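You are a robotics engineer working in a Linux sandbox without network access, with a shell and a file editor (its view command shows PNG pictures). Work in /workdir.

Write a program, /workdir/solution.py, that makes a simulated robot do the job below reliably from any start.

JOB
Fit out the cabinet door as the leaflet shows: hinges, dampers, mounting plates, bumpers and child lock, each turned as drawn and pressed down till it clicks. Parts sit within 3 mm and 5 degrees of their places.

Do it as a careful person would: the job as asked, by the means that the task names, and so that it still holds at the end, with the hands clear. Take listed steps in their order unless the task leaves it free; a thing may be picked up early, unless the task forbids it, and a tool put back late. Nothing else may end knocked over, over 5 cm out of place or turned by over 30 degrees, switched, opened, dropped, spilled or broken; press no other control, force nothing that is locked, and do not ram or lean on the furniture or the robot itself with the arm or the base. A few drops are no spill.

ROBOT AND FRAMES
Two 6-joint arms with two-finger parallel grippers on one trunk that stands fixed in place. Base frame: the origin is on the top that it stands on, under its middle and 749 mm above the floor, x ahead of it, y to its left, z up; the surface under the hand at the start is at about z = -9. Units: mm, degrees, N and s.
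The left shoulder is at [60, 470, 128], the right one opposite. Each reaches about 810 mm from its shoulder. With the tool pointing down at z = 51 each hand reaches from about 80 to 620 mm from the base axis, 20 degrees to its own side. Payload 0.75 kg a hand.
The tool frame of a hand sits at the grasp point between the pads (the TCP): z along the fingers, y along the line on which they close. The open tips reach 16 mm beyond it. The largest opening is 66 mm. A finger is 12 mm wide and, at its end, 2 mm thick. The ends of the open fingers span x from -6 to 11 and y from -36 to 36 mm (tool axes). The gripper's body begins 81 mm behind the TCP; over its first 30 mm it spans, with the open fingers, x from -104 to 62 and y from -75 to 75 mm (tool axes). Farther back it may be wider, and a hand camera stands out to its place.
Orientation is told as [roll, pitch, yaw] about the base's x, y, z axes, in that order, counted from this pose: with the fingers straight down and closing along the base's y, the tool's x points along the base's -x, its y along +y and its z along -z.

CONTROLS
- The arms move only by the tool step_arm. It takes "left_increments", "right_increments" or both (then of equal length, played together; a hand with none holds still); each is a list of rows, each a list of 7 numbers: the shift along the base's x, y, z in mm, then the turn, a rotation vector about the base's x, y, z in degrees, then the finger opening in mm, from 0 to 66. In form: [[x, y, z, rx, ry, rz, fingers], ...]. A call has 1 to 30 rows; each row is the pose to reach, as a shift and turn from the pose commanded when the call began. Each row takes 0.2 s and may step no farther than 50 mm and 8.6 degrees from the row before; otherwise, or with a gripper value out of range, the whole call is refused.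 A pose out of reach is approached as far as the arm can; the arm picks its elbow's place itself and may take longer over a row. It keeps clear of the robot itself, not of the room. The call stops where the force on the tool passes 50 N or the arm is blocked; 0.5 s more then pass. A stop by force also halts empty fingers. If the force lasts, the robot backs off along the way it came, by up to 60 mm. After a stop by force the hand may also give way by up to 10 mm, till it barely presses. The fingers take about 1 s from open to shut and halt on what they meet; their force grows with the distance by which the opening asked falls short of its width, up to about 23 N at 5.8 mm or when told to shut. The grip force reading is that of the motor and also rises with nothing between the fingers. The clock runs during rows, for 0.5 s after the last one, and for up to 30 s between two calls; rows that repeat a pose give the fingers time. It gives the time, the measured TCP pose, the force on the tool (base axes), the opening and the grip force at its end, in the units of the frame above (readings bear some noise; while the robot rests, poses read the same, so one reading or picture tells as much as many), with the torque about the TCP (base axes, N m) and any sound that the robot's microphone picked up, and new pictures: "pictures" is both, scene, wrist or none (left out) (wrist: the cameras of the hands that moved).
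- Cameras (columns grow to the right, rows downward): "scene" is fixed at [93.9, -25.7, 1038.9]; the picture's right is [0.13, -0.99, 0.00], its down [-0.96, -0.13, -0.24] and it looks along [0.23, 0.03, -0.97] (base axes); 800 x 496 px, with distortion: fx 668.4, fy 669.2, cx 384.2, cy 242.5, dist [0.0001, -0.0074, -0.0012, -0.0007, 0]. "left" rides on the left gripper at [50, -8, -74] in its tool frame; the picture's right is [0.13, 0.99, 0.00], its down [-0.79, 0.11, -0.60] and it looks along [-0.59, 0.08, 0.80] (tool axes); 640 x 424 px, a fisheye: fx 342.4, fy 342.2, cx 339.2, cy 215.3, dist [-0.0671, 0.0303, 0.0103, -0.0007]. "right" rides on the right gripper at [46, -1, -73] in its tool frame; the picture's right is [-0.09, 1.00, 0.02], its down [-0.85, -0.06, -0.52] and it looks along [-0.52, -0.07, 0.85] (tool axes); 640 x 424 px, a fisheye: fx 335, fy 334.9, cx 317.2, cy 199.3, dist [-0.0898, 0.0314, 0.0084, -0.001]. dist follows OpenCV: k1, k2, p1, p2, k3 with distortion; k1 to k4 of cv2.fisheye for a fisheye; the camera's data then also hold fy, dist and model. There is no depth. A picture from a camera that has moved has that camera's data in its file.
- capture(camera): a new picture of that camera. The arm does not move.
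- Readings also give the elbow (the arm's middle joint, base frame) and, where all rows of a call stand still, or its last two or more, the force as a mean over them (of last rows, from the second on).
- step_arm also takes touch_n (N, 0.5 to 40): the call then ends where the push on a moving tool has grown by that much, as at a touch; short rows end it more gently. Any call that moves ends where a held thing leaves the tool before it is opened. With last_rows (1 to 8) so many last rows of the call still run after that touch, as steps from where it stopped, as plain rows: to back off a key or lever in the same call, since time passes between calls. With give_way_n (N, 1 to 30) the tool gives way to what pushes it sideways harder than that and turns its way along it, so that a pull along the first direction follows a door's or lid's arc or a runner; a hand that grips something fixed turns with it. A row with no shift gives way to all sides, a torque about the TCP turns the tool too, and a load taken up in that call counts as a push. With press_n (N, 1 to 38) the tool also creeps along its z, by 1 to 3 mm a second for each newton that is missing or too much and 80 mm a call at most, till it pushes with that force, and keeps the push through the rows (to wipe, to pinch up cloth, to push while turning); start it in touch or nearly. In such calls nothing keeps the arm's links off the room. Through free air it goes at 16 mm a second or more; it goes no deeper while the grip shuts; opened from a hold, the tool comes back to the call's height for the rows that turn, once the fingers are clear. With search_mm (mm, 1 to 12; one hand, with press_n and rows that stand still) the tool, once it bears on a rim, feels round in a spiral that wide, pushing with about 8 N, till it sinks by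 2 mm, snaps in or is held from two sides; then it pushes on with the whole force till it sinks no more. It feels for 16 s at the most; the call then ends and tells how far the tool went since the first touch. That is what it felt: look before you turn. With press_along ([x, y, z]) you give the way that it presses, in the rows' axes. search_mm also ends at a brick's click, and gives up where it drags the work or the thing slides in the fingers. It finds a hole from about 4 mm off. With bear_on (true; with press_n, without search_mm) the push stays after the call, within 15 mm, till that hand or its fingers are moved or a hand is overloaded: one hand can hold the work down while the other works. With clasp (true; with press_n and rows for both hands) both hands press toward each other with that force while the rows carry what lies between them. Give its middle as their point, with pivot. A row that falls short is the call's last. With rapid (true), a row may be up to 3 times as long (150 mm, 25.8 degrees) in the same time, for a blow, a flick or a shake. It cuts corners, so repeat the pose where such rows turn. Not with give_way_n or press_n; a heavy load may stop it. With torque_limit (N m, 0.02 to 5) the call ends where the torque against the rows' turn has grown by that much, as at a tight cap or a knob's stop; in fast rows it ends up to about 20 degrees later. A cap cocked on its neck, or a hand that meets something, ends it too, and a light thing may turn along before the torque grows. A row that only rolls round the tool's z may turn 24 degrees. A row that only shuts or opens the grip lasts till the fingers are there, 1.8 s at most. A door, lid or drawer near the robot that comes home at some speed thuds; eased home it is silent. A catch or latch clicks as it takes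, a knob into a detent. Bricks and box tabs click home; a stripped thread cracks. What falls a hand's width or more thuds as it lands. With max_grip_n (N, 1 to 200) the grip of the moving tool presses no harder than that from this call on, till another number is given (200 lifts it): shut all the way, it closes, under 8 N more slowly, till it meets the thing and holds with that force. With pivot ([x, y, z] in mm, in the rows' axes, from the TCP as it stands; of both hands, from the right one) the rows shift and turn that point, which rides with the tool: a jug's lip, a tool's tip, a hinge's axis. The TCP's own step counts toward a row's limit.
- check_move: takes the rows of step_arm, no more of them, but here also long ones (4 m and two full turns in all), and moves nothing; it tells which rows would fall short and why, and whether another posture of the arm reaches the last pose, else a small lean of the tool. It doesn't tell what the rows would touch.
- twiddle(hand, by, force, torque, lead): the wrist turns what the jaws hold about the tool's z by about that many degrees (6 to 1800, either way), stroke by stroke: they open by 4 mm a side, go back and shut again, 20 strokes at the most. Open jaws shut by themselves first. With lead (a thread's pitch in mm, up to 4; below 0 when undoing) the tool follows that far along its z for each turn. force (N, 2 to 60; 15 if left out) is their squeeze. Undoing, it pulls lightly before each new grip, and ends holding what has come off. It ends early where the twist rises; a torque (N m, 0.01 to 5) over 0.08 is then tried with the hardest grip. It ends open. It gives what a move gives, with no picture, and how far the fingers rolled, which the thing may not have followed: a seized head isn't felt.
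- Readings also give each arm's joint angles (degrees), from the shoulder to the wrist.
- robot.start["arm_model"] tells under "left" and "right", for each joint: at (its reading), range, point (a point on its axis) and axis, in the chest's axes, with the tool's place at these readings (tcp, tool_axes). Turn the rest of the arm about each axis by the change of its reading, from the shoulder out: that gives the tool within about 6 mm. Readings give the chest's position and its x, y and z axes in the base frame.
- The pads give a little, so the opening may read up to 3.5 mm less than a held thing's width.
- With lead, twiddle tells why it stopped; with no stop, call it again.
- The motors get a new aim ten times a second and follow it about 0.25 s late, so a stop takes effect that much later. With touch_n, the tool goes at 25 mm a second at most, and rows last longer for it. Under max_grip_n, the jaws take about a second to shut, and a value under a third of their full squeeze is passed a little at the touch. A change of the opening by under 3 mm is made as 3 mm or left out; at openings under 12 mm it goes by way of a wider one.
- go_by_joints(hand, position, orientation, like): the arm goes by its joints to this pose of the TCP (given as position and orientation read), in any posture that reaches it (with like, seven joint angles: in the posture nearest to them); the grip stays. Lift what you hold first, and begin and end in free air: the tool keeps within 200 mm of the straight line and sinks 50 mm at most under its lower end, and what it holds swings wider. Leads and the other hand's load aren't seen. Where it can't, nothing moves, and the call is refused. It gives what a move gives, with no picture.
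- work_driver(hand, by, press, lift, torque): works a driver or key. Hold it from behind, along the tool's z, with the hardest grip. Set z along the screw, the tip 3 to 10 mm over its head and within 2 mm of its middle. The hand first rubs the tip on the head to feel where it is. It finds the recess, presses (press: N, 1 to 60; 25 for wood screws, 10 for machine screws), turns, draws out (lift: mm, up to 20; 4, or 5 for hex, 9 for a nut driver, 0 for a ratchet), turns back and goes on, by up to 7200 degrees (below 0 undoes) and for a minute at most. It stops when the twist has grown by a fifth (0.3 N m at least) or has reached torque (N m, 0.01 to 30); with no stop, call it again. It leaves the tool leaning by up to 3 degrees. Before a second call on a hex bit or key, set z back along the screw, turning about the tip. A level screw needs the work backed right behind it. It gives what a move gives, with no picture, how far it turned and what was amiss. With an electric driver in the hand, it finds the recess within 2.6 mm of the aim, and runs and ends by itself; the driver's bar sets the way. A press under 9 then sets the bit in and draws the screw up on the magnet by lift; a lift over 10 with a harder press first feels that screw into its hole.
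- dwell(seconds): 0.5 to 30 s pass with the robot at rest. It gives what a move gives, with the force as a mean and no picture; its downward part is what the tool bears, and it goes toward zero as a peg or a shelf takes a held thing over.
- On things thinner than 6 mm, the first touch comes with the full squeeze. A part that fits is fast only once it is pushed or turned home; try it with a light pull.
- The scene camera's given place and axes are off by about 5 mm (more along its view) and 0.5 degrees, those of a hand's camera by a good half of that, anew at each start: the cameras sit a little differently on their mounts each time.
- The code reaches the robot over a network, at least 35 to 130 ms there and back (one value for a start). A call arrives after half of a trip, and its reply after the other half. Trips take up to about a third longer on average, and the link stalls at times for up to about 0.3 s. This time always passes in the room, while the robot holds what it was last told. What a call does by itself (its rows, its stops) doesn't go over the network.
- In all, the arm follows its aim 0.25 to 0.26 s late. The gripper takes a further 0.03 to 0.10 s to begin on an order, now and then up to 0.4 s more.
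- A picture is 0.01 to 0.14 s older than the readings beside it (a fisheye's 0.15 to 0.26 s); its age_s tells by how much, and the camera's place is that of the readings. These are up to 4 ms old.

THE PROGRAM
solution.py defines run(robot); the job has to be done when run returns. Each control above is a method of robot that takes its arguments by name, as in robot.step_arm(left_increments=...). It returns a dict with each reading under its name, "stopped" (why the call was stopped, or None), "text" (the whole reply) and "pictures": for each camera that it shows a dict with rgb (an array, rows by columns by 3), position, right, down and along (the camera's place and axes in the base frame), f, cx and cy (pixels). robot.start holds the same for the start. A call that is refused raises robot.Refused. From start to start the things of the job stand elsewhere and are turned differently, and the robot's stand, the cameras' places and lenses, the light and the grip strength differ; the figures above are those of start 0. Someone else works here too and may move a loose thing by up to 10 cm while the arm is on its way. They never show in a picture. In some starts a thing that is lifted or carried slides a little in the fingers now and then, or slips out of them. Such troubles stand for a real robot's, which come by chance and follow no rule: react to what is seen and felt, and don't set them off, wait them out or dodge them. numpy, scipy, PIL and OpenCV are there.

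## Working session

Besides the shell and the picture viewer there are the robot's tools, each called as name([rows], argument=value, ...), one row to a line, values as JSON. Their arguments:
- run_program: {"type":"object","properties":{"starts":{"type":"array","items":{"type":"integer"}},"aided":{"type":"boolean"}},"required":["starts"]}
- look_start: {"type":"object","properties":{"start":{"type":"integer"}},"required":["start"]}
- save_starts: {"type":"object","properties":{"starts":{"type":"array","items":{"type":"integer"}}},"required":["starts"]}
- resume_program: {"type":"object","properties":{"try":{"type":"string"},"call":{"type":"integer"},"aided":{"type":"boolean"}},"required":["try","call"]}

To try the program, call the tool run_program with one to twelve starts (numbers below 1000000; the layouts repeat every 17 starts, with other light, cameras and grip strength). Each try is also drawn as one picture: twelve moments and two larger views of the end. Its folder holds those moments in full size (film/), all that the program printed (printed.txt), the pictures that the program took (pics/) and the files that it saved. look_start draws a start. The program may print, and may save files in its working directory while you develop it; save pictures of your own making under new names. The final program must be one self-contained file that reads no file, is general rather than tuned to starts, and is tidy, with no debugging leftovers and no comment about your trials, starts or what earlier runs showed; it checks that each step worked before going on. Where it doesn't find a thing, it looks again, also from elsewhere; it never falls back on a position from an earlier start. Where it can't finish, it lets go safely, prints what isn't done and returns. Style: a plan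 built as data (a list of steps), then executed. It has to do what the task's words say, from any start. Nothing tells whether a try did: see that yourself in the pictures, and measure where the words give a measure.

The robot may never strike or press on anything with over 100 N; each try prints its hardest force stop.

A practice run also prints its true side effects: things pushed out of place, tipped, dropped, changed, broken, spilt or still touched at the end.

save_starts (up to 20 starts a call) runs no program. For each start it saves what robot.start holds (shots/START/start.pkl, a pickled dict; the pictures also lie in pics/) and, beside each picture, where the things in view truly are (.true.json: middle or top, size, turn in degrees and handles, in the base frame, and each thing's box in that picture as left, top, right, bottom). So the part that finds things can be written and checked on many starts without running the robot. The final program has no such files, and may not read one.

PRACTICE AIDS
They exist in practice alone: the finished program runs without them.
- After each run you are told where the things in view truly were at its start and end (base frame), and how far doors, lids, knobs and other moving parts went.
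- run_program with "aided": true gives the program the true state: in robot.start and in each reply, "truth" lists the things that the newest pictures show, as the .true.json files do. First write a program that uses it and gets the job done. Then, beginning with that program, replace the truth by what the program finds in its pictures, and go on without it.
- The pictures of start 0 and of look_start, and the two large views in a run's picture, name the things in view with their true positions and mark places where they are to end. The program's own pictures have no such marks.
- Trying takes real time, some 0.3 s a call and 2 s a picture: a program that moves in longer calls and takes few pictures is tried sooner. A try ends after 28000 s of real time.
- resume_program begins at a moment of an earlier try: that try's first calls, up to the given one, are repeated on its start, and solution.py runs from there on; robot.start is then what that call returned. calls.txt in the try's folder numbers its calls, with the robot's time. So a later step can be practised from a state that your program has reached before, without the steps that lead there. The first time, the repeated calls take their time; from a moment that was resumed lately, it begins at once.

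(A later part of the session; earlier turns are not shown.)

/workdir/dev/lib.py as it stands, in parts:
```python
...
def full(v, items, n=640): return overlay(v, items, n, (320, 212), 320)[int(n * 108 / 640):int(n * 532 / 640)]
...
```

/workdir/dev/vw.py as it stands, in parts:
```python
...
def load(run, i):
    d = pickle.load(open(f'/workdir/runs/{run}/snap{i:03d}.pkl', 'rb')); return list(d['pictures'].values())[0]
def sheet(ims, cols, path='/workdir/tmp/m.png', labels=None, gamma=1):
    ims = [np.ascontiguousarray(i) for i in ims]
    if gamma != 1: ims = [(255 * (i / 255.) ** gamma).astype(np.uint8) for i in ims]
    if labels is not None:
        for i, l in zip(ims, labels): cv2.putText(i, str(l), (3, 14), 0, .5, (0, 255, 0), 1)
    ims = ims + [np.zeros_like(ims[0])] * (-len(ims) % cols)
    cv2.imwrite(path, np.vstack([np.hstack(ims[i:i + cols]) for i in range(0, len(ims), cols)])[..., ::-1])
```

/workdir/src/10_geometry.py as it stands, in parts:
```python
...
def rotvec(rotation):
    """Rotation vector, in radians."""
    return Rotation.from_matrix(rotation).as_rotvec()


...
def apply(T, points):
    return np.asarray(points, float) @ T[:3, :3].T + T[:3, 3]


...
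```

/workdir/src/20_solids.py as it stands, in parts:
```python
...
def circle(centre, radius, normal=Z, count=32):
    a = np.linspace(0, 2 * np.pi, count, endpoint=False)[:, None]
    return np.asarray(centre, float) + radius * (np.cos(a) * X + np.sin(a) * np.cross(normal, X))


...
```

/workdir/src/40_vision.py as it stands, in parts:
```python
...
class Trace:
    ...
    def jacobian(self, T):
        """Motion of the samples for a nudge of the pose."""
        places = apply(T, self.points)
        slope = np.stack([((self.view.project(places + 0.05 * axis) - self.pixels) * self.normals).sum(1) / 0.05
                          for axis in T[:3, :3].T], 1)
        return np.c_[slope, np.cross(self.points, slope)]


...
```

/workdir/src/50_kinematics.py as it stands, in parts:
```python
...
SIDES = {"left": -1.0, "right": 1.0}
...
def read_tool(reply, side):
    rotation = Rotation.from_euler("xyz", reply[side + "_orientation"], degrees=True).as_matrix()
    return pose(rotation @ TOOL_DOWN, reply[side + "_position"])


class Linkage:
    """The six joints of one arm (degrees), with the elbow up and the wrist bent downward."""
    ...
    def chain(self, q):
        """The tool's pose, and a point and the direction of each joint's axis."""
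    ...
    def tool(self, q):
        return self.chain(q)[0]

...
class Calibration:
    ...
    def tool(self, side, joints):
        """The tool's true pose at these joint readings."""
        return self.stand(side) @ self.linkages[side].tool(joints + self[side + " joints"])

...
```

```bash
cd /workdir && ls runs shots/0 shots/0/pics && python3 -c "
import json;d=json.load(open('shots/0/pics/000_scene.true.json'));print(json.dumps(d,indent=0)[:3000])"
```

```text
runs:
002_start1
004_start0
005_start14
005_start2
006_start11
006_start4
006_start9
007_start11
008_start11
008_start9

shots/0:
pics
start.pkl

shots/0/pics:
000_left.json
000_left.png
000_left.true.json
000_right.json
000_right.png
000_right.true.json
000_scene.json
000_scene.png
000_scene.true.json
{
"time_s": 0.0,
"things": [
{
"name": "bored cabinet door",
"centre": [
350.0,
55.0,
2.0
],
"size": [
313.0,
240.0,
22.0
],
"yaw": -88.0,
"tilt": 0,
"foot_top_z": [
-9.0,
13.0
],
"box": [
249,
157,
461,
309
]
},
{
"name": "cup hinge",
"centre": [
399.0,
335.0,
45.0
],
"size": [
65.0,
43.0,
80.0
],
"yaw": -104.0,
"tilt": 1,
"foot_top_z": [
4.0,
85.0
],
"box": [
168,
141,
206,
186
]
},
{
"name": "cup hinge",
"centre": [
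445.0,
-240.0,
45.0
],
"size": [
65.0,
43.0,
80.0
],
"yaw": -90.0,
"tilt": 1,
"foot_top_z": [
4.0,
85.0
],
"box": [
526,
162,
568,
205
]
},
{
"name": "hinge damper",
"centre": [
309.0,
244.0,
0.0
],
"size": [
25.0,
22.0,
28.0
],
"yaw": -155.0,
"tilt": 73,
"foot_top_z": [
-15.0,
15.0
],
"box": [
229,
224,
249,
242
]
},
{
"name": "hinge damper",
"centre": [
419.0,
-120.0,
0.0
],
"size": [
25.0,
22.0,
28.0
],
"yaw": -113.0,
"tilt": 73,
"foot_top_z": [
-15.0,
15.0
],
"box": [
463,
188,
481,
208
]
},
{
"name": "mounting plate",
"centre": [
348.0,
369.0,
43.0
],
"size": [
52.0,
21.0,
54.0
],
"yaw": 58.0,
"tilt": 0,
"foot_top_z": [
16.0,
70.0
],
"box": [
142,
178,
172,
205
]
},
{
"name": "mounting plate",
"centre": [
383.0,
-257.0,
43.0
],
"size": [
52.0,
21.0,
54.0
],
"yaw": 88.0,
"tilt": 0,
"foot_top_z": [
16.0,
70.0
],
"box": [
543,
213,
579,
232
]
},
{
"name": "door bumper",
"centre": [
331.0,
-342.0,
-2.0
],
"size": [
15.0,
15.0,
18.0
],
"yaw": -40.0,
"tilt": 92,
"foot_top_z": [
-9.0,
6.0
],
"box": [
600,
263,
611,
274
]
},
{
"name": "child lock",
"centre": [
203.0,
-242.0,
5.0
],
"size": [
48.0,
27.0,
52.0
],
"yaw": -91.0,
"tilt": 90,
"foot_top_z": [
-9.0,
18.0
],
"box": [
518,
322,
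552,
360
]
},
{
"name": "second hinge board",
"centre": [
375.0,
-239.0,
10.0
],
"size": [
188.0,
230.0,
38.0
],
"yaw": -90.0,
"tilt": 0,
"foot_top_z": [
-9.0,
29.0
],
"box": [
475,
156,
608,
314
]
},
{
"name": "door leaflet",
"centre": [
626.0,
-29.0,
114.0
],
"size": [
389.0,
178.0,
246.0
],
"yaw": -82.0,
"tilt": 0,
"foot_top_z": [
-9.0,
237.0
],
"box": [
302,
-21,
579,
126
]
},
{
"name": "first hinge board",
"centre": [
331.0,
351.0,
10.0
],
"size": [
188.0,
230.0,
38.0
],
"yaw": -104.0,
"tilt": 0,
"foot_top_z": [
-9.0,
29.0
],
"box": [
111,
127,
240,
299
]
}
]
}
```

View /workdir/start0/pics/000_scene.png

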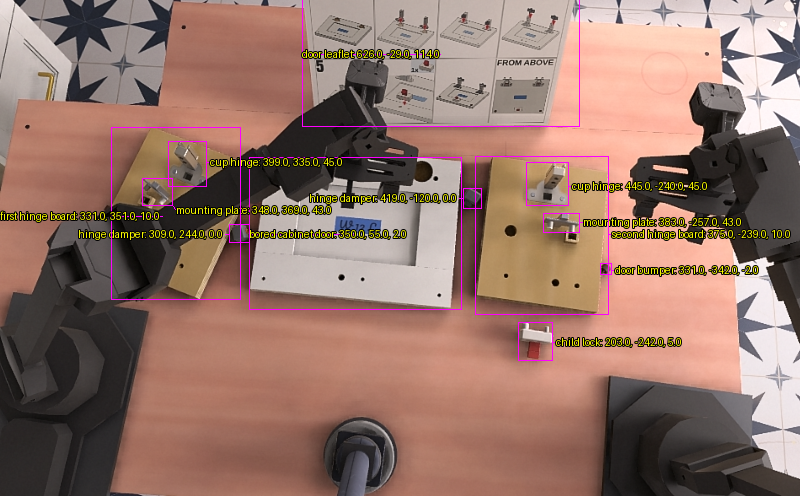

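```bash
cd /workdir/dev && cat > l1.py <<'EOF'
from lib import *
import matplotlib
EOF
python3 l1.py 2>&1 | tail -1; cat > l1.py <<'EOF'
from lib import *
for run in ('008_start9','008_start11'):
    log=pickle.load(open(f'../runs/{run}/log.pkl','rb'))
    print(run)
    for e in [e for e in log if e[0]=='right' and e[1]!='pic'][:24]:
        print(e[1][:4],e[2],e[2]-e[3],np.array(e[4]))
    break
for e in [e for e in log if e[0]=='right' and e[1]=='push']:
    L=Linkage('right'); J=L.jacobian(e[3]); F=np.array(e[4])
    tau=np.degrees(J[:3].T@F[:3])/1000+J[3:].T@F[3:]
    print(e[2]-e[3],F,tau, L.tool(e[3])[:3,3])
EOF
python3 l1.py
```

```text
ModuleNotFoundError: No module named 'matplotlib'
008_start9
trav [ 50.37   1.42 101.93  -7.25  81.02 122.26] [ 0.26 -0.18 -0.88 -0.07  0.04  0.52] [-1.9  -4.6  -0.4  -0.02  0.11  0.02]
slow [ 51.37   2.72 100.93  -8.25  82.02 121.26] [ 0.3  -0.37 -0.72 -0.18 -0.11 -0.07] [-5.2  -5.8  -1.6   0.07 -0.11 -0.06]
slow [ 49.37   0.12 102.93  -6.25  80.02 123.26] [-0.38 -1.38 -0.06  0.18 -0.15  0.42] [ 5.2   6.2   0.3  -0.09  0.06  0.  ]
slow [ 51.37   2.72 102.93  -6.25  80.02 123.26] [ 0.2  -0.16 -0.33  0.14  0.29 -0.09] [ 0.7  -1.    1.1   0.09 -0.08  0.1 ]
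tiny [ 51.45   2.83 103.01  -6.17  79.94 123.34] [ 0.27 -0.12 -0.27  0.17  0.22  0.08] [ 1.5   0.    1.8  -0.07 -0.02  0.09]
tiny [ 51.53   2.93 103.09  -6.09  79.86 123.42] [ 0.27 -0.4  -0.22 -0.08  0.04  0.09] [-0.8  -1.   -0.2   0.06 -0.14  0.02]
tiny [ 51.61   3.04 103.17  -6.01  79.78 123.5 ] [ 0.38 -0.28 -0.17 -0.08  0.03  0.23] [ 0.5  -0.3   2.8  -0.1   0.03  0.03]
tiny [ 51.69   3.14 103.25  -5.93  79.7  123.58] [ 0.46 -0.17 -0.09 -0.   -0.05  0.31] [ 0.3   0.6   3.5  -0.12  0.02  0.07]
trav [45.47 19.81 83.39 32.38 89.88 66.5 ] [-0.26 -0.63 -0.82  0.36 -0.04 -0.08] [-7.   -5.4  -1.5  -0.03 -0.13 -0.04]
slow [44.47 21.11 82.39 33.38 90.88 67.5 ] [-0.11 -0.59 -0.85  0.18  0.06  0.28] [-7.6  -5.8  -0.8   0.07 -0.13  0.03]
slow [46.47 18.51 84.39 31.38 88.88 65.5 ] [ 0.34 -1.89 -0.07 -0.05 -0.17 -0.26] [ 6.7   7.3   0.   -0.02  0.16 -0.05]
slow [46.47 21.11 84.39 33.38 90.88 67.5 ] [ 0.24 -0.38 -0.18  0.32  0.11  0.46] [-0.3  -0.4   2.    0.02 -0.14  0.01]
tiny [46.55 21.22 84.47 33.46 90.96 67.58] [ 0.33 -0.27 -0.31  0.29  0.33  0.51] [ 0.7  -0.4   1.9  -0.07 -0.05  0.13]
tiny [46.63 21.32 84.55 33.54 91.04 67.66] [ 0.21 -0.28 -0.37  0.34  0.34  0.25] [ 0.5  -0.7   3.1   0.09  0.05  0.08]
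tiny [46.71 21.43 84.63 33.62 91.12 67.74] [ 0.27 -0.4  -0.25  0.33  0.21  0.2 ] [-1.1  -2.3   1.8   0.09 -0.12  0.03]
tiny [46.79 21.53 84.71 33.7  91.2  67.82] [ 0.34 -0.32 -0.18  0.45  0.23  0.28] [ 1.5   0.1   2.   -0.07  0.01  0.14]
trav [ 43.29  -4.36 116.19 -27.13  67.69  94.11] [-0.1  -1.28  0.01 -0.3  -0.23  0.45] [ 5.3   5.   -0.3  -0.03  0.06  0.03]
slow [ 44.29  -5.66 117.19 -26.13  68.69  95.11] [ 0.28 -1.06 -0.18  0.03  0.16  0.2 ] [ 4.7   4.   -0.7   0.05 -0.09  0.07]
slow [ 42.29  -3.06 115.19 -28.13  66.69  93.11] [-0.22 -0.27 -0.92 -0.42 -0.19 -0.38] [-4.6  -3.4  -1.6  -0.01  0.1  -0.17]
slow [ 44.29  -3.06 117.19 -28.13  68.69  95.11] [ 0.57 -0.32 -0.21 -0.26  0.51  0.61] [ 2.1   0.3   1.3  -0.01 -0.1   0.14]
tiny [ 44.37  -2.96 117.27 -28.21  68.77  95.19] [ 0.26 -0.24 -0.15 -0.29  0.16  0.29] [0.7  0.3  1.7  0.1  0.02 0.12]
tiny [ 44.45  -2.85 117.35 -28.29  68.85  95.27] [ 0.36 -0.18 -0.13 -0.37  0.14  0.34] [1.6  0.6  2.   0.08 0.03 0.07]
tiny [ 44.53  -2.75 117.43 -28.37  68.93  95.35] [ 0.38 -0.08 -0.16 -0.34  0.02  0.37] [ 0.5  -0.3   2.5   0.1  -0.01  0.08]
tiny [ 44.61  -2.64 117.51 -28.45  69.01  95.43] [ 0.29 -0.14 -0.14 -0.31  0.02  0.15] [ 0.4   0.3   2.4  -0.02  0.06  0.03]
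[ 0.23 -0.35 -0.52 -0.04  0.15 -0.16] [ 1.5  -0.3   3.3  -0.05  0.06 -0.07] [-0.83 -1.72 -1.02 -0.24 -0.02  0.07] [334.5 -15.1  44.1]
[ 0.26 -0.52 -0.14 -0.13 -0.12 -0.1 ] [ 1.6   0.2   4.1  -0.08  0.08 -0.08] [-0.75 -2.16 -1.34 -0.2  -0.08  0.08] [334.8 -14.6  41.5]
[ 0.25 -0.6  -0.07 -0.07 -0.19 -0.13] [-0.1  -0.2   3.1  -0.06  0.11 -0.1 ] [-0.11 -1.52 -0.72  0.08  0.16  0.1 ] [334.8 -14.7  38.1]
[ 0.27 -0.57 -0.03 -0.07 -0.26 -0.11] [ 0.2   0.6   2.   -0.07  0.11 -0.07] [ 0.   -1.   -0.63  0.1  -0.    0.07] [334.9 -14.8  35.6]
[ 0.25 -0.44 -0.34 -0.04  0.06 -0.13] [ 1.2   0.5   2.5  -0.04  0.07 -0.12] [-0.53 -1.36 -0.94 -0.08 -0.13  0.12] [334.8 -15.   32.2]
[ 0.25 -0.48 -0.21 -0.04 -0.03 -0.14] [ 1.3   0.8   1.7  -0.05  0.05 -0.1 ] [-0.47 -0.97 -0.8  -0.09 -0.2   0.1 ] [334.9 -14.8  29.5]
[ 0.28 -0.53 -0.19 -0.07 -0.13 -0.1 ] [ 1.4   0.5   2.7  -0.06  0.06 -0.09] [-0.59 -1.47 -1.01 -0.14 -0.14  0.09] [334.8 -15.2  26.1]
[ 0.27 -0.49 -0.16 -0.07 -0.21 -0.11] [ 1.3   0.7   2.1  -0.07  0.09 -0.08] [-0.48 -1.14 -0.85 -0.08 -0.14  0.08] [334.7 -15.2  23.7]
[ 0.26 -0.44 -0.16 -0.04 -0.12 -0.13] [ 0.7   0.7   4.   -0.08  0.09 -0.04] [-0.17 -2.11 -1.3   0.   -0.07  0.04] [334.9 -14.9  21.1]
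[ 0.28 -0.28  0.15 -0.09 -0.5  -0.09] [ 0.5   0.    6.3  -0.14  0.07 -0.1 ] [-0.33 -3.22 -1.71 -0.06  0.12  0.1 ] [335.2 -14.5  21.1]
[ 0.26 -0.04  0.29 -0.06 -0.75 -0.12] [ 1.5   2.1  12.9  -0.2   0.14 -0.06] [-0.17 -6.9  -4.18 -0.   -0.25  0.06] [335.3 -14.2  21.1]
[ 0.27  0.17  0.47 -0.07 -0.92 -0.11] [ 1.1   2.5  14.4  -0.23  0.17 -0.14] [ 0.05 -7.68 -4.61  0.14 -0.24  0.14] [335.7 -13.6  21. ]
[ 0.27  0.52  0.47 -0.05 -0.9  -0.12] [ 0.4   0.2  16.5  -0.22  0.16 -0.12] [-0.25 -8.58 -4.58  0.01  0.19  0.12] [336.1 -13.   21.2]
[ 0.28  0.83  0.48 -0.07 -1.   -0.1 ] [ 0.5  -0.3  18.1  -0.22  0.16 -0.08] [-0.39 -9.4  -4.94 -0.06  0.25  0.08] [336.3 -12.7  21.1]
[ 0.26  1.09  0.57 -0.05 -0.99 -0.12] [-1.4  -0.6  21.   -0.29  0.16 -0.1 ] [  0.38 -10.78  -5.38   0.19   0.53   0.1 ] [336.8 -11.8  21. ]
[ 0.28  1.43  0.54 -0.07 -1.08 -0.1 ] [-0.3  -1.1  23.6  -0.25  0.18 -0.07] [ -0.24 -12.22  -6.21  -0.01   0.45   0.07] [337.  -11.6  21. ]
[ 0.26  1.69  0.66 -0.05 -1.09 -0.12] [-1.8  -2.6  24.7  -0.27  0.17 -0.13] [ -0.02 -12.6   -5.95   0.08   0.84   0.13] [337.5 -10.6  21. ]
[ 0.28  1.96  0.72 -0.07 -1.21 -0.09] [-0.2  -3.4  26.3  -0.3   0.16 -0.09] [ -0.94 -13.47  -6.46  -0.29   0.81   0.09] [337.9 -10.2  20.9]
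[ 0.27  2.15  0.94  0.01 -1.35 -0.12] [-1.7  -4.2  29.   -0.32  0.21 -0.14] [ -0.53 -14.75  -6.81  -0.08   1.1    0.14] [338.6  -9.3  20.8]
[ 0.27  2.46  0.97 -0.07 -1.37 -0.09] [-1.8  -2.6  30.9  -0.32  0.25 -0.08] [  0.03 -15.92  -7.75   0.11   0.81   0.08] [338.8  -8.5  20.8]
[ 0.24  2.65  1.2   0.01 -1.52 -0.14] [-0.8  -2.9  34.9  -0.37  0.31 -0.08] [ -0.52 -18.07  -8.96  -0.06   0.77   0.08] [339.4  -7.5  20.8]
```

```bash
cd /workdir/dev && cat > plot.py <<'EOF'
import numpy as np, cv2
COL=[(200,0,0),(0,140,0),(0,0,220),(200,120,0),(160,0,160),(0,150,150),(90,90,90)]
def plot(series,title='',w=420,h=300,line=False):
    im=np.full((h,w,3),255,np.uint8); A=np.vstack([np.c_[x,y] for x,y in series if len(x)]); lo,hi=A.min(0),A.max(0); pad=(hi-lo)*.05+1e-6; lo=lo-pad; hi=hi+pad
    f=lambda p:(int(40+(p[0]-lo[0])/(hi[0]-lo[0])*(w-45)),int(h-20-(p[1]-lo[1])/(hi[1]-lo[1])*(h-35)))
    for k in (0,1):
        st=10**np.floor(np.log10((hi[k]-lo[k])/2.5)); st*= 5 if (hi[k]-lo[k])/st>15 else 2 if (hi[k]-lo[k])/st>8 else 1
        for t in np.arange(np.ceil(lo[k]/st)*st,hi[k],st):
            a,b=((t,lo[1]),(t,hi[1])) if k==0 else ((lo[0],t),(hi[0],t)); cv2.line(im,f(a),f(b),(225,225,225) if abs(t)>1e-9 else (150,150,150),1)
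            cv2.putText(im,'%g'%round(t,6),(f(a)[0]-8,h-5) if k==0 else (1,f(a)[1]+4),0,.35,(0,0,0),1)
    for (x,y),c in zip(series,COL*9):
        P=[f(p) for p in zip(x,y)]
        for p in P: cv2.circle(im,p,2,c,-1)
        if line and P: cv2.polylines(im,[np.array(P)],False,c,1)
    cv2.putText(im,title,(45,12),0,.45,(0,0,0),1); return im
EOF
cat > l1.py <<'EOF'
from lib import *
from plot import plot
R=[]
for run in ('008_start9','008_start11'):
    log=pickle.load(open(f'../runs/{run}/log.pkl','rb'))
    for h in SIDES:
        L=Linkage(h); rows=[]
        for e in [e for e in log if e[0]==h and e[1]!='pic']:
            J=L.jacobian(e[3]); F=np.array(e[4]); tau=-(np.degrees(J[:3].T@F[:3])/1000+J[3:].T@F[3:])
            rows.append(np.r_[e[2]-e[3],tau,e[3],['travel','slow','tiny','push'].index(e[1])])
        R.append(np.array(rows))
ims=[plot([(r[:,j],r[:,6+j]) for r in R],f'j{j+1} tau vs lag') for j in range(6)]
sheet(ims,3)
EOF
python3 l1.py
```

```text
(no output)
```

View /workdir/tmp/m.png

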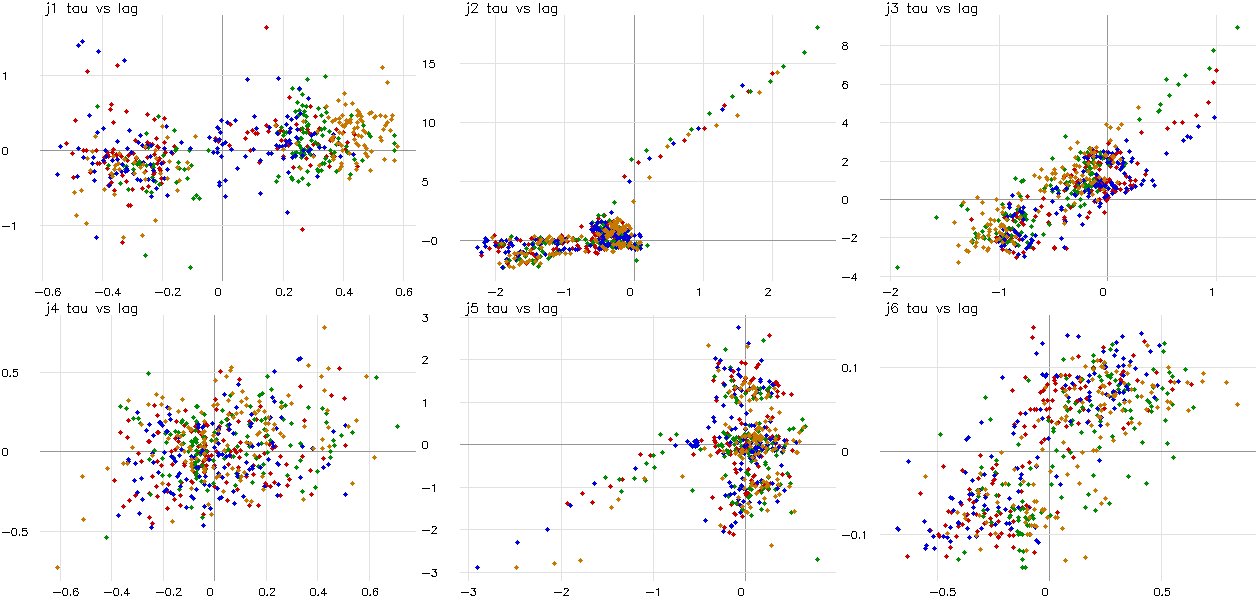

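```bash
cd /workdir/dev && cat > l2.py <<'EOF'
from lib import *
from plot import plot
R=[]
for run in ('008_start9','008_start11'):
    log=pickle.load(open(f'../runs/{run}/log.pkl','rb'))
    for h in SIDES:
        L=Linkage(h); rows=[]; prev=None
        for e in [e for e in log if e[0]==h and e[1]!='pic']:
            if prev is not None and e[1]!='push':
                T,P,A=L.chain(e[3]); com=[(P[1]+P[2])/2,(P[2]+P[3])/2,apply(T,(0,0,-110))]; m=[.8,1.0,.8]
                g=[sum(m[k]*9.81e-3*np.cross(com[k]-P[j],-Z)@A[j] for k in range(min(max(j-1,0),2),3)) for j in range(6)]
                rows.append(np.r_[e[2]-e[3],e[2]-prev[2],g,e[3]-prev[3],['travel','slow','tiny','push'].index(e[1])])
            prev=e
        R.append(np.array(rows))
A=np.vstack(R); ims=[]
for j in range(6):
    S=[]
    for tag,sg in ((1,1),(1,-1),(2,1),(2,-1),(0,1),(0,-1)):
        m=(A[:,-1]==tag)&(A[:,6+j]*sg>(.01 if tag==2 else 1.9)); S.append((A[m,12+j]+(j in(0,5))*(tag+np.random.rand(m.sum())*.6),A[m,j]))
        if m.sum():
            c=np.polyfit(A[m,12+j]+1e-3*np.random.rand(m.sum()),A[m,j],1 if j in (1,2,3,4) else 0); print(j+1,tag,sg,c,np.std(A[m,j]-np.polyval(c,A[m,12+j])).round(2))
    ims.append(plot(S,f'j{j+1} lag vs gravity'))
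for j in range(6):
    m=A[:,-1]==2; sg=np.sign(A[m,6+j]); ims.append(plot([((A[m,j]+A[m,18+j]),A[m,18+j])],'tiny: moved vs lag before moving'))
sheet(ims,3)
EOF
python3 l2.py
```

```text
1 1 1 [0.3] 0.16
1 1 -1 [-0.29] 0.11
1 2 1 [0.32] 0.12
1 2 -1 [-0.32] 0.1
1 0 1 [0.3] 0.15
1 0 -1 [-0.3] 0.1
2 1 1 [-0.07  0.19] 0.12
2 1 -1 [-0.2  -0.33] 0.12
2 2 1 [-0.07  0.13] 0.13
2 2 -1 [-0.21 -0.26] 0.14
2 0 1 [-0.04 -0.09] 0.15
2 0 -1 [-0.21 -0.23] 0.12
3 1 1 [-0.38  1.25] 0.16
3 1 -1 [-0.25 -0.06] 0.17
3 2 1 [-0.22  0.6 ] 0.19
3 2 -1 [-0.06 -0.67] 0.21
3 0 1 [-0.37  1.22] 0.18
3 0 -1 [-0.4   0.49] 0.29
4 1 1 [-0.58  0.2 ] 0.13
4 1 -1 [-0.69 -0.16] 0.15
4 2 1 [-0.69  0.16] 0.15
4 2 -1 [-0.39 -0.1 ] 0.13
4 0 1 [-0.73  0.08] 0.09
4 0 -1 [-0.75 -0.12] 0.1
5 1 1 [-0.51  0.18] 0.14
5 1 -1 [-0.58 -0.16] 0.16
5 2 1 [-0.85  0.05] 0.15
5 2 -1 [-0.31 -0.04] 0.17
5 0 1 [-0.35  0.15] 0.2
5 0 -1 [-0.42 -0.1 ] 0.19
6 1 1 [0.34] 0.2
6 1 -1 [-0.27] 0.15
6 2 1 [0.2] 0.16
6 2 -1 [-0.25] 0.14
6 0 1 [0.37] 0.18
6 0 -1 [-0.3] 0.22
```

View /workdir/tmp/m.png

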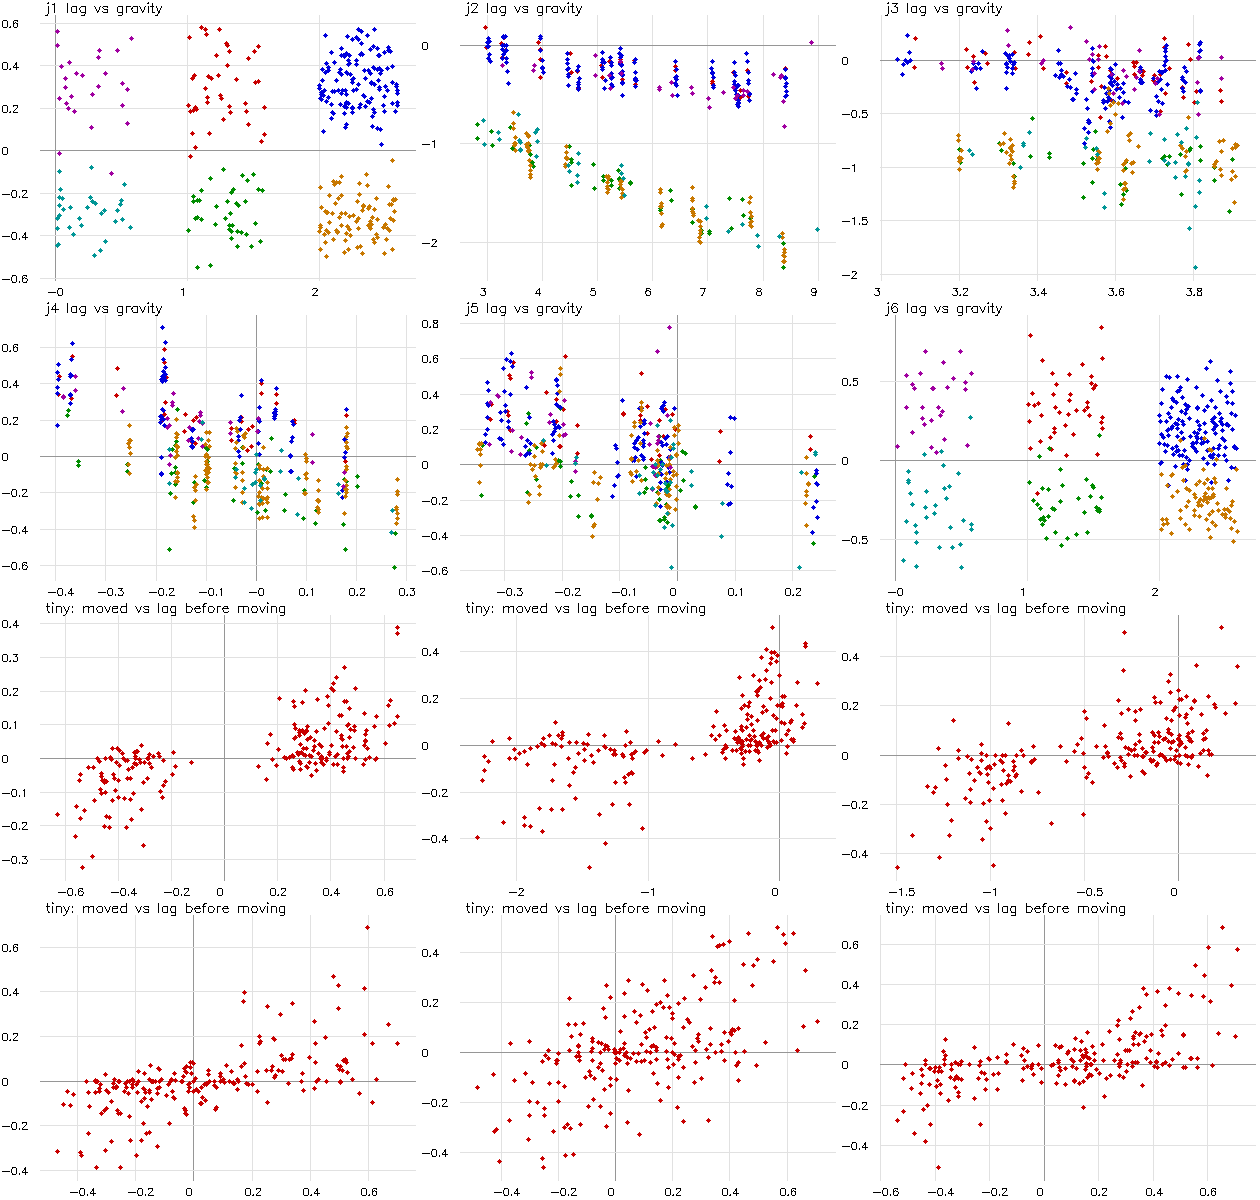

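```bash
cd /workdir/dev && cat > l3.py <<'EOF'
from lib import *
for run in ('008_start9','008_start11'):
    log=pickle.load(open(f'../runs/{run}/log.pkl','rb'))
    for h in SIDES:
        L=Linkage(h); prev=None; k=0
        for e in [e for e in log if e[0]==h and e[1]!='pic']:
            if e[1]=='tiny' and k<28 and h=='right':
                k+=1; J=L.jacobian(e[3]); print('cmd',(e[2]-prev[2]),J@(e[2]-prev[2]),'moved',(e[3]-prev[3]),J@(e[3]-prev[3]), (np.array(e[5])-prev[5])[[0,1,3,4,5,6]])
                if k%4==0: print()
            prev=e
    break
EOF
python3 l3.py | tr -s ' '
```

```text
cmd [ 0.08 0.1 0.08 0.08 -0.08 0.08] [-0.63 0.42 -1.05 -0.03 0.12 -0.01] moved [ 0.01 0.06 0.02 0.04 -0.01 -0.09] [-0.2 0.1 -0.5 -0.03 0.09 0.09] [0. 0. 0. 0. 0. 0.]
cmd [ 0.08 0.1 0.08 0.08 -0.08 0.08] [-0.64 0.41 -1.05 -0.03 0.11 -0.01] moved [0.08 0.38 0.03 0.34 0.1 0.06] [-1.51 0.69 -2.49 -0.2 0.56 -0.09] [0. 0.4 0. 0.4 0.1 0. ]
cmd [ 0.08 0.1 0.08 0.08 -0.08 0.08] [-0.64 0.41 -1.05 -0.03 0.12 -0.01] moved [-0.04 -0.02 0.03 0.08 -0.07 -0.05] [ 0. 0.1 -0.1 0.09 0.03 -0. ] [0. 0. 0. 0. 0. 0.]
cmd [ 0.08 0.1 0.08 0.08 -0.08 0.08] [-0.64 0.41 -1.05 -0.03 0.12 -0.01] moved [0. 0. 0. 0. 0. 0.] [0. 0. 0. 0. 0. 0.] [0. 0. 0. 0. 0. 0.]

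cmd [0.08 0.1 0.08 0.08 0.08 0.08] [-1.06 0.05 -0.84 -0.16 0.25 0.04] moved [-0.01 -0. 0.21 0.11 -0.14 0.03] [-0.4 -0.1 -0.8 -0.03 0.13 -0.14] [ 0. 0.1 0.2 0.1 -0.1 0. ]
cmd [0.08 0.1 0.08 0.08 0.08 0.08] [-1.06 0.04 -0.84 -0.17 0.25 0.04] moved [0.2 0.11 0.14 0.03 0.07 0.34] [-1.9 0.19 -1.2 -0.38 0.31 -0.04] [0.2 0.1 0.1 0. 0. 0.4]
cmd [0.08 0.1 0.08 0.08 0.08 0.08] [-1.06 0.04 -0.83 -0.17 0.25 0.04] moved [ 0.02 0.23 -0.04 0.09 0.21 0.13] [-0.6 -0.1 -1.1 -0.26 0.36 -0. ] [0. 0.2 0. 0.1 0.2 0.1]
cmd [0.08 0.1 0.08 0.08 0.08 0.08] [-1.06 0.04 -0.83 -0.17 0.25 0.04] moved [ 0.02 0.02 0.01 -0.03 0.06 -0.01] [-0.2 -0.2 -0.2 -0.07 0.04 0.06] [0. 0. 0.1 0.1 0. 0. ]

cmd [ 0.08 0.1 0.08 -0.08 0.08 0.08] [-0.5 -0.25 -0.81 -0.22 0.1 0.01] moved [ 0.39 0.03 0.01 -0.05 0.44 0.39] [-1.9 0.59 0.01 -0.27 0.09 -0.13] [ 0.4 0. 0. -0.1 0.5 0.5]
cmd [ 0.08 0.1 0.08 -0.08 0.08 0.08] [-0.5 -0.25 -0.81 -0.22 0.1 0.01] moved [-0.02 0.04 0.06 -0. 0.1 0.03] [-0.4 -0.6 -0.5 -0.14 0.11 -0.09] [0. 0. 0.1 0. 0. 0. ]
cmd [ 0.08 0.1 0.08 -0.08 0.08 0.08] [-0.49 -0.26 -0.8 -0.22 0.09 0.01] moved [ 0.06 0.01 0.1 -0.1 0.19 0.05] [-0.7 -0.8 -0.3 -0.27 0.09 -0.03] [ 0. 0.1 0.1 -0.1 0.2 0. ]
cmd [ 0.08 0.1 0.08 -0.08 0.08 0.08] [-0.49 -0.26 -0.8 -0.22 0.09 0.01] moved [ 0.17 0.16 0.06 -0.11 0.08 0.3 ] [-0.6 0.2 -1. -0.2 0.03 -0.09] [ 0.2 0. 0.1 -0.1 0. 0.3]

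cmd [ 0.08 -0.1 0.08 -0.08 -0.08 0.08] [-0.35 0.34 0.43 0.05 -0.11 0.07] moved [-0.02 -0.02 0.01 0.06 -0.03 -0.16] [ 0. 0. 0.1 0. -0. 0.1] [0. 0. 0.1 0. 0. 0. ]
cmd [ 0.08 -0.1 0.08 -0.08 -0.08 0.08] [-0.35 0.34 0.43 0.05 -0.11 0.07] moved [ 0.22 0. 0.05 -0.23 -0.04 0.38] [-0.6 1. -0.1 0.01 -0.1 0. ] [0.1 0. 0. 0. 0. 0.2]
cmd [ 0.08 -0.1 0.08 -0.08 -0.08 0.08] [-0.35 0.34 0.43 0.05 -0.11 0.07] moved [ 0.09 -0.12 -0.01 -0.04 0.04 0.16] [-0.3 0.4 0.9 0.1 -0.09 -0.05] [ 0.2 -0.1 0. -0.1 0. 0.1]
cmd [ 0.08 -0.1 0.08 -0.08 -0.08 0.08] [-0.35 0.34 0.43 0.05 -0.11 0.07] moved [ 0.01 -0.23 0.23 0.02 -0.32 -0.1 ] [-0.4 0.2 0.6 0.19 -0.18 0.2 ] [ 0. -0.3 0.3 0. -0.4 0.1]

cmd [ 0.08 -0.1 0.08 -0.08 0.08 0.08] [-0.74 -0.01 0.14 -0.09 0.05 0.03] moved [ 0.01 -0.06 -0.04 0.07 0.16 -0.21] [-0.4 0.2 0.5 0.08 0.07 0.2 ] [ 0. -0.1 0. 0.1 0.1 -0.2]
cmd [ 0.08 -0.1 0.08 -0.08 0.08 0.08] [-0.74 -0.01 0.14 -0.09 0.05 0.03] moved [0. 0. 0. 0. 0. 0.] [0. 0. 0. 0. 0. 0.] [0. 0. 0. 0. 0. 0.]
cmd [ 0.08 -0.1 0.08 -0.08 0.08 0.08] [-0.74 -0.02 0.13 -0.09 0.05 0.03] moved [ 0. -0.25 0.22 0.05 -0.05 -0.01] [-1. -0. 0.2 0.07 -0.07 -0.01] [ 0. -0.2 0.1 0. 0.1 0. ]
cmd [ 0.08 -0.1 0.08 -0.08 0.08 0.08] [-0.74 -0.02 0.13 -0.09 0.04 0.03] moved [ 0.37 -0.12 0.09 -0.39 0.1 0.58] [-0.99 0.29 0.1 -0.42 0.02 -0.07] [ 0.3 -0.1 0.1 -0.4 0. 0.6]

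cmd [ 0.08 -0.1 -0.08 -0.08 -0.08 0.08] [ 0.24 0.65 1.22 0.12 -0.26 0.02] moved [ 0.01 0.05 -0.12 -0.03 -0.03 0.01] [ 0.5 0.4 0.2 0.04 -0.09 0.01] [ 0. 0. 0. 0. -0.2 0. ]
cmd [ 0.08 -0.1 -0.08 -0.08 -0.08 0.08] [ 0.24 0.65 1.23 0.12 -0.26 0.02] moved [ 0.21 -0.37 -0.03 -0.27 -0.42 0.29] [ 0.69 1.5 3.02 0.37 -0.81 0.02] [ 0.3 -0.3 0. -0.3 -0.4 0.4]
cmd [ 0.08 -0.1 -0.08 -0.08 -0.08 0.08] [ 0.24 0.65 1.23 0.12 -0.26 0.02] moved [ 0.04 0.01 -0.03 -0.06 0.15 0.04] [-0.3 -0.2 0.1 -0.13 0.05 -0.01] [0. 0. 0. 0. 0.2 0. ]
cmd [ 0.08 -0.1 -0.08 -0.08 -0.08 0.08] [ 0.23 0.64 1.24 0.12 -0.26 0.02] moved [-0.02 0.03 -0.45 0.01 0.11 0.02] [ 1.19 0.89 2.1 0.21 -0.23 -0.06] [ 0. 0. -0.4 0. 0.1 0. ]

cmd [ 0.08 0.1 -0.08 -0.08 -0.08 0.08] [ 0.43 0.58 -0.06 -0.01 -0.09 0.03] moved [ 0.27 0.26 -0.15 -0.39 0.06 0.49] [ 0.5 0.4 -0.4 -0.37 -0.15 -0.1 ] [ 0.2 0.3 0. -0.4 0. 0.4]
cmd [ 0.08 0.1 -0.08 -0.08 -0.08 0.08] [ 0.43 0.58 -0.06 -0.01 -0.09 0.03] moved [ 0.06 0.27 -0.2 0.04 0.03 0.04] [ 0.4 1. -0.2 -0.04 0.09 -0. ] [ 0.1 0.2 -0.2 0. 0. 0.1]
cmd [ 0.08 0.1 -0.08 -0.08 -0.08 0.08] [ 0.43 0.58 -0.06 -0.01 -0.09 0.03] moved [ 0.08 0.06 -0.14 -0.04 -0.02 0.09] [ 0.4 0.7 0.4 0.04 -0.09 -0. ] [ 0. 0.1 -0.1 0. 0. 0. ]
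cmd [ 0.08 0.1 -0.08 -0.08 -0.08 0.08] [ 0.43 0.58 -0.07 -0.01 -0.09 0.03] moved [-0.03 0.17 -0.07 0.04 -0.01 -0.05] [ 0.3 0.3 -0.4 -0.04 0.09 -0. ] [ 0. 0.1 -0.1 0. 0. 0. ]
```

```bash
cd /workdir && cat src/*.py > solution.py && cat >> solution.py <<'EOF'
def run(robot):
    import pickle
    log=[]
    for h in SIDES:
        r=robot.go_by_joints(hand=h,position=[330,-300*SIDES[h],200],orientation=[0,0,0])
    def go(tag,d,n=1):
        rows=[[*(float(x*(i+1)/n) for x in d),66.] for i in range(n)]
        r=robot.step_arm(left_increments=rows,right_increments=rows)
        log.append((tag,d,{k:v for k,v in r.items() if k!='pictures'}))
    for tag,d,n in (('zero',(0,0,0,0,0,0),10),('x',(.25,0,0,0,0,0),40),('y',(0,.25,0,0,0,0),40),('z',(0,0,-.25,0,0,0),40),('rx',(0,0,0,.08,0,0),40),('rz',(0,0,0,0,0,.08),40),('z2',(0,0,-2,0,0,0),20)):
        go('pre',tuple(np.array(d)*(60 if tag!='z2' else 3)),6)
        for i in range(n): go(tag,d)
    pickle.dump(log,open('log.pkl','wb'))
EOF
```

```text
(no output)
```

run_program(starts=[11], aided=true)

```text
start 11: the program ran to its end; ended at 200 s after 239 calls; force stops 0; side effects: none; picture: runs/009_start11/film.png
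truly, at the start (base frame, mm): bored cabinet door middle [292.0, 25.0, 2.0], turned -92.0 degrees; cup hinge middle [379.0, 305.0, 44.0], turned -97.0 degrees; cup hinge middle [349.0, -267.0, 44.0], turned -107.0 degrees; hinge damper middle [309.0, 445.0, 2.0], turned 18.0 degrees; hinge damper middle [161.0, -212.0, 2.0], turned -109.0 degrees; mounting plate middle [326.0, 337.0, 42.0], turned 93.0 degrees; mounting plate middle [279.0, -258.0, 42.0], turned 85.0 degrees; door bumper middle [229.0, 272.0, 16.0], turned 110.0 degrees; door bumper middle [229.0, -338.0, -2.0], turned -55.0 degrees; child lock middle [198.0, -264.0, 31.0], turned -107.0 degrees; first hinge board middle [311.0, 313.0, 10.0], turned -97.0 degrees; second hinge board middle [283.0, -247.0, 10.0], turned -107.0 degrees
truly, at the end (base frame, mm): bored cabinet door middle [292.0, 25.0, 2.0], turned -92.0 degrees; cup hinge middle [379.0, 305.0, 44.0], turned -97.0 degrees; cup hinge middle [349.0, -267.0, 44.0], turned -107.0 degrees; hinge damper middle [309.0, 445.0, 2.0], turned 18.0 degrees; hinge damper middle [161.0, -212.0, 2.0], turned -109.0 degrees; mounting plate middle [326.0, 337.0, 42.0], turned 93.0 degrees; mounting plate middle [279.0, -258.0, 42.0], turned 85.0 degrees; door bumper middle [229.0, 272.0, 16.0], turned 110.0 degrees; door bumper middle [229.0, -338.0, -2.0], turned -55.0 degrees; child lock middle [198.0, -264.0, 31.0], turned -107.0 degrees; first hinge board middle [311.0, 313.0, 10.0], turned -97.0 degrees; second hinge board middle [283.0, -247.0, 10.0], turned -107.0 degrees; door leaflet middle [563.0, -7.0, 115.0], turned -100.0 degrees
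```

```bash
cd /workdir/dev && cat > l4.py <<'EOF'
from lib import *
from plot import plot
log=pickle.load(open('../runs/009_start11/log.pkl','rb')); ims=[]
for tag in ('x','z','rx','rz','z2'):
    E=[e[2] for e in log if e[0]==tag]; h='right'
    T=[read_tool(e,h) for e in E]; P=np.array([t[:3,3]-T[0][:3,3] for t in T]); W=np.array([np.degrees(rotvec(t[:3,:3]@T[0][:3,:3].T)) for t in T]); Q=np.array([e[h+'_joint angles'] for e in E])[:,[0,1,3,4,5,6]]; Q-=Q[0]; i=np.arange(len(E))
    ims+=[plot([(i,a) for a in A.T],tag+' '+n,420,240,True) for A,n in ((P,'pos'),(W,'rot'),(Q,'joints'))]
sheet(ims,3)
print([e[2]['right_position'] for e in log if e[0]=='zero'])
EOF
python3 l4.py
```

```text
[[331.9, -301.2, 193.1], [331.9, -301.2, 193.1], [331.9, -301.2, 193.1], [331.9, -301.2, 193.1], [331.9, -301.2, 193.1], [331.9, -301.2, 193.1], [331.9, -301.2, 193.1], [331.9, -301.2, 193.1], [331.9, -301.2, 193.1], [331.9, -301.2, 193.1]]
```

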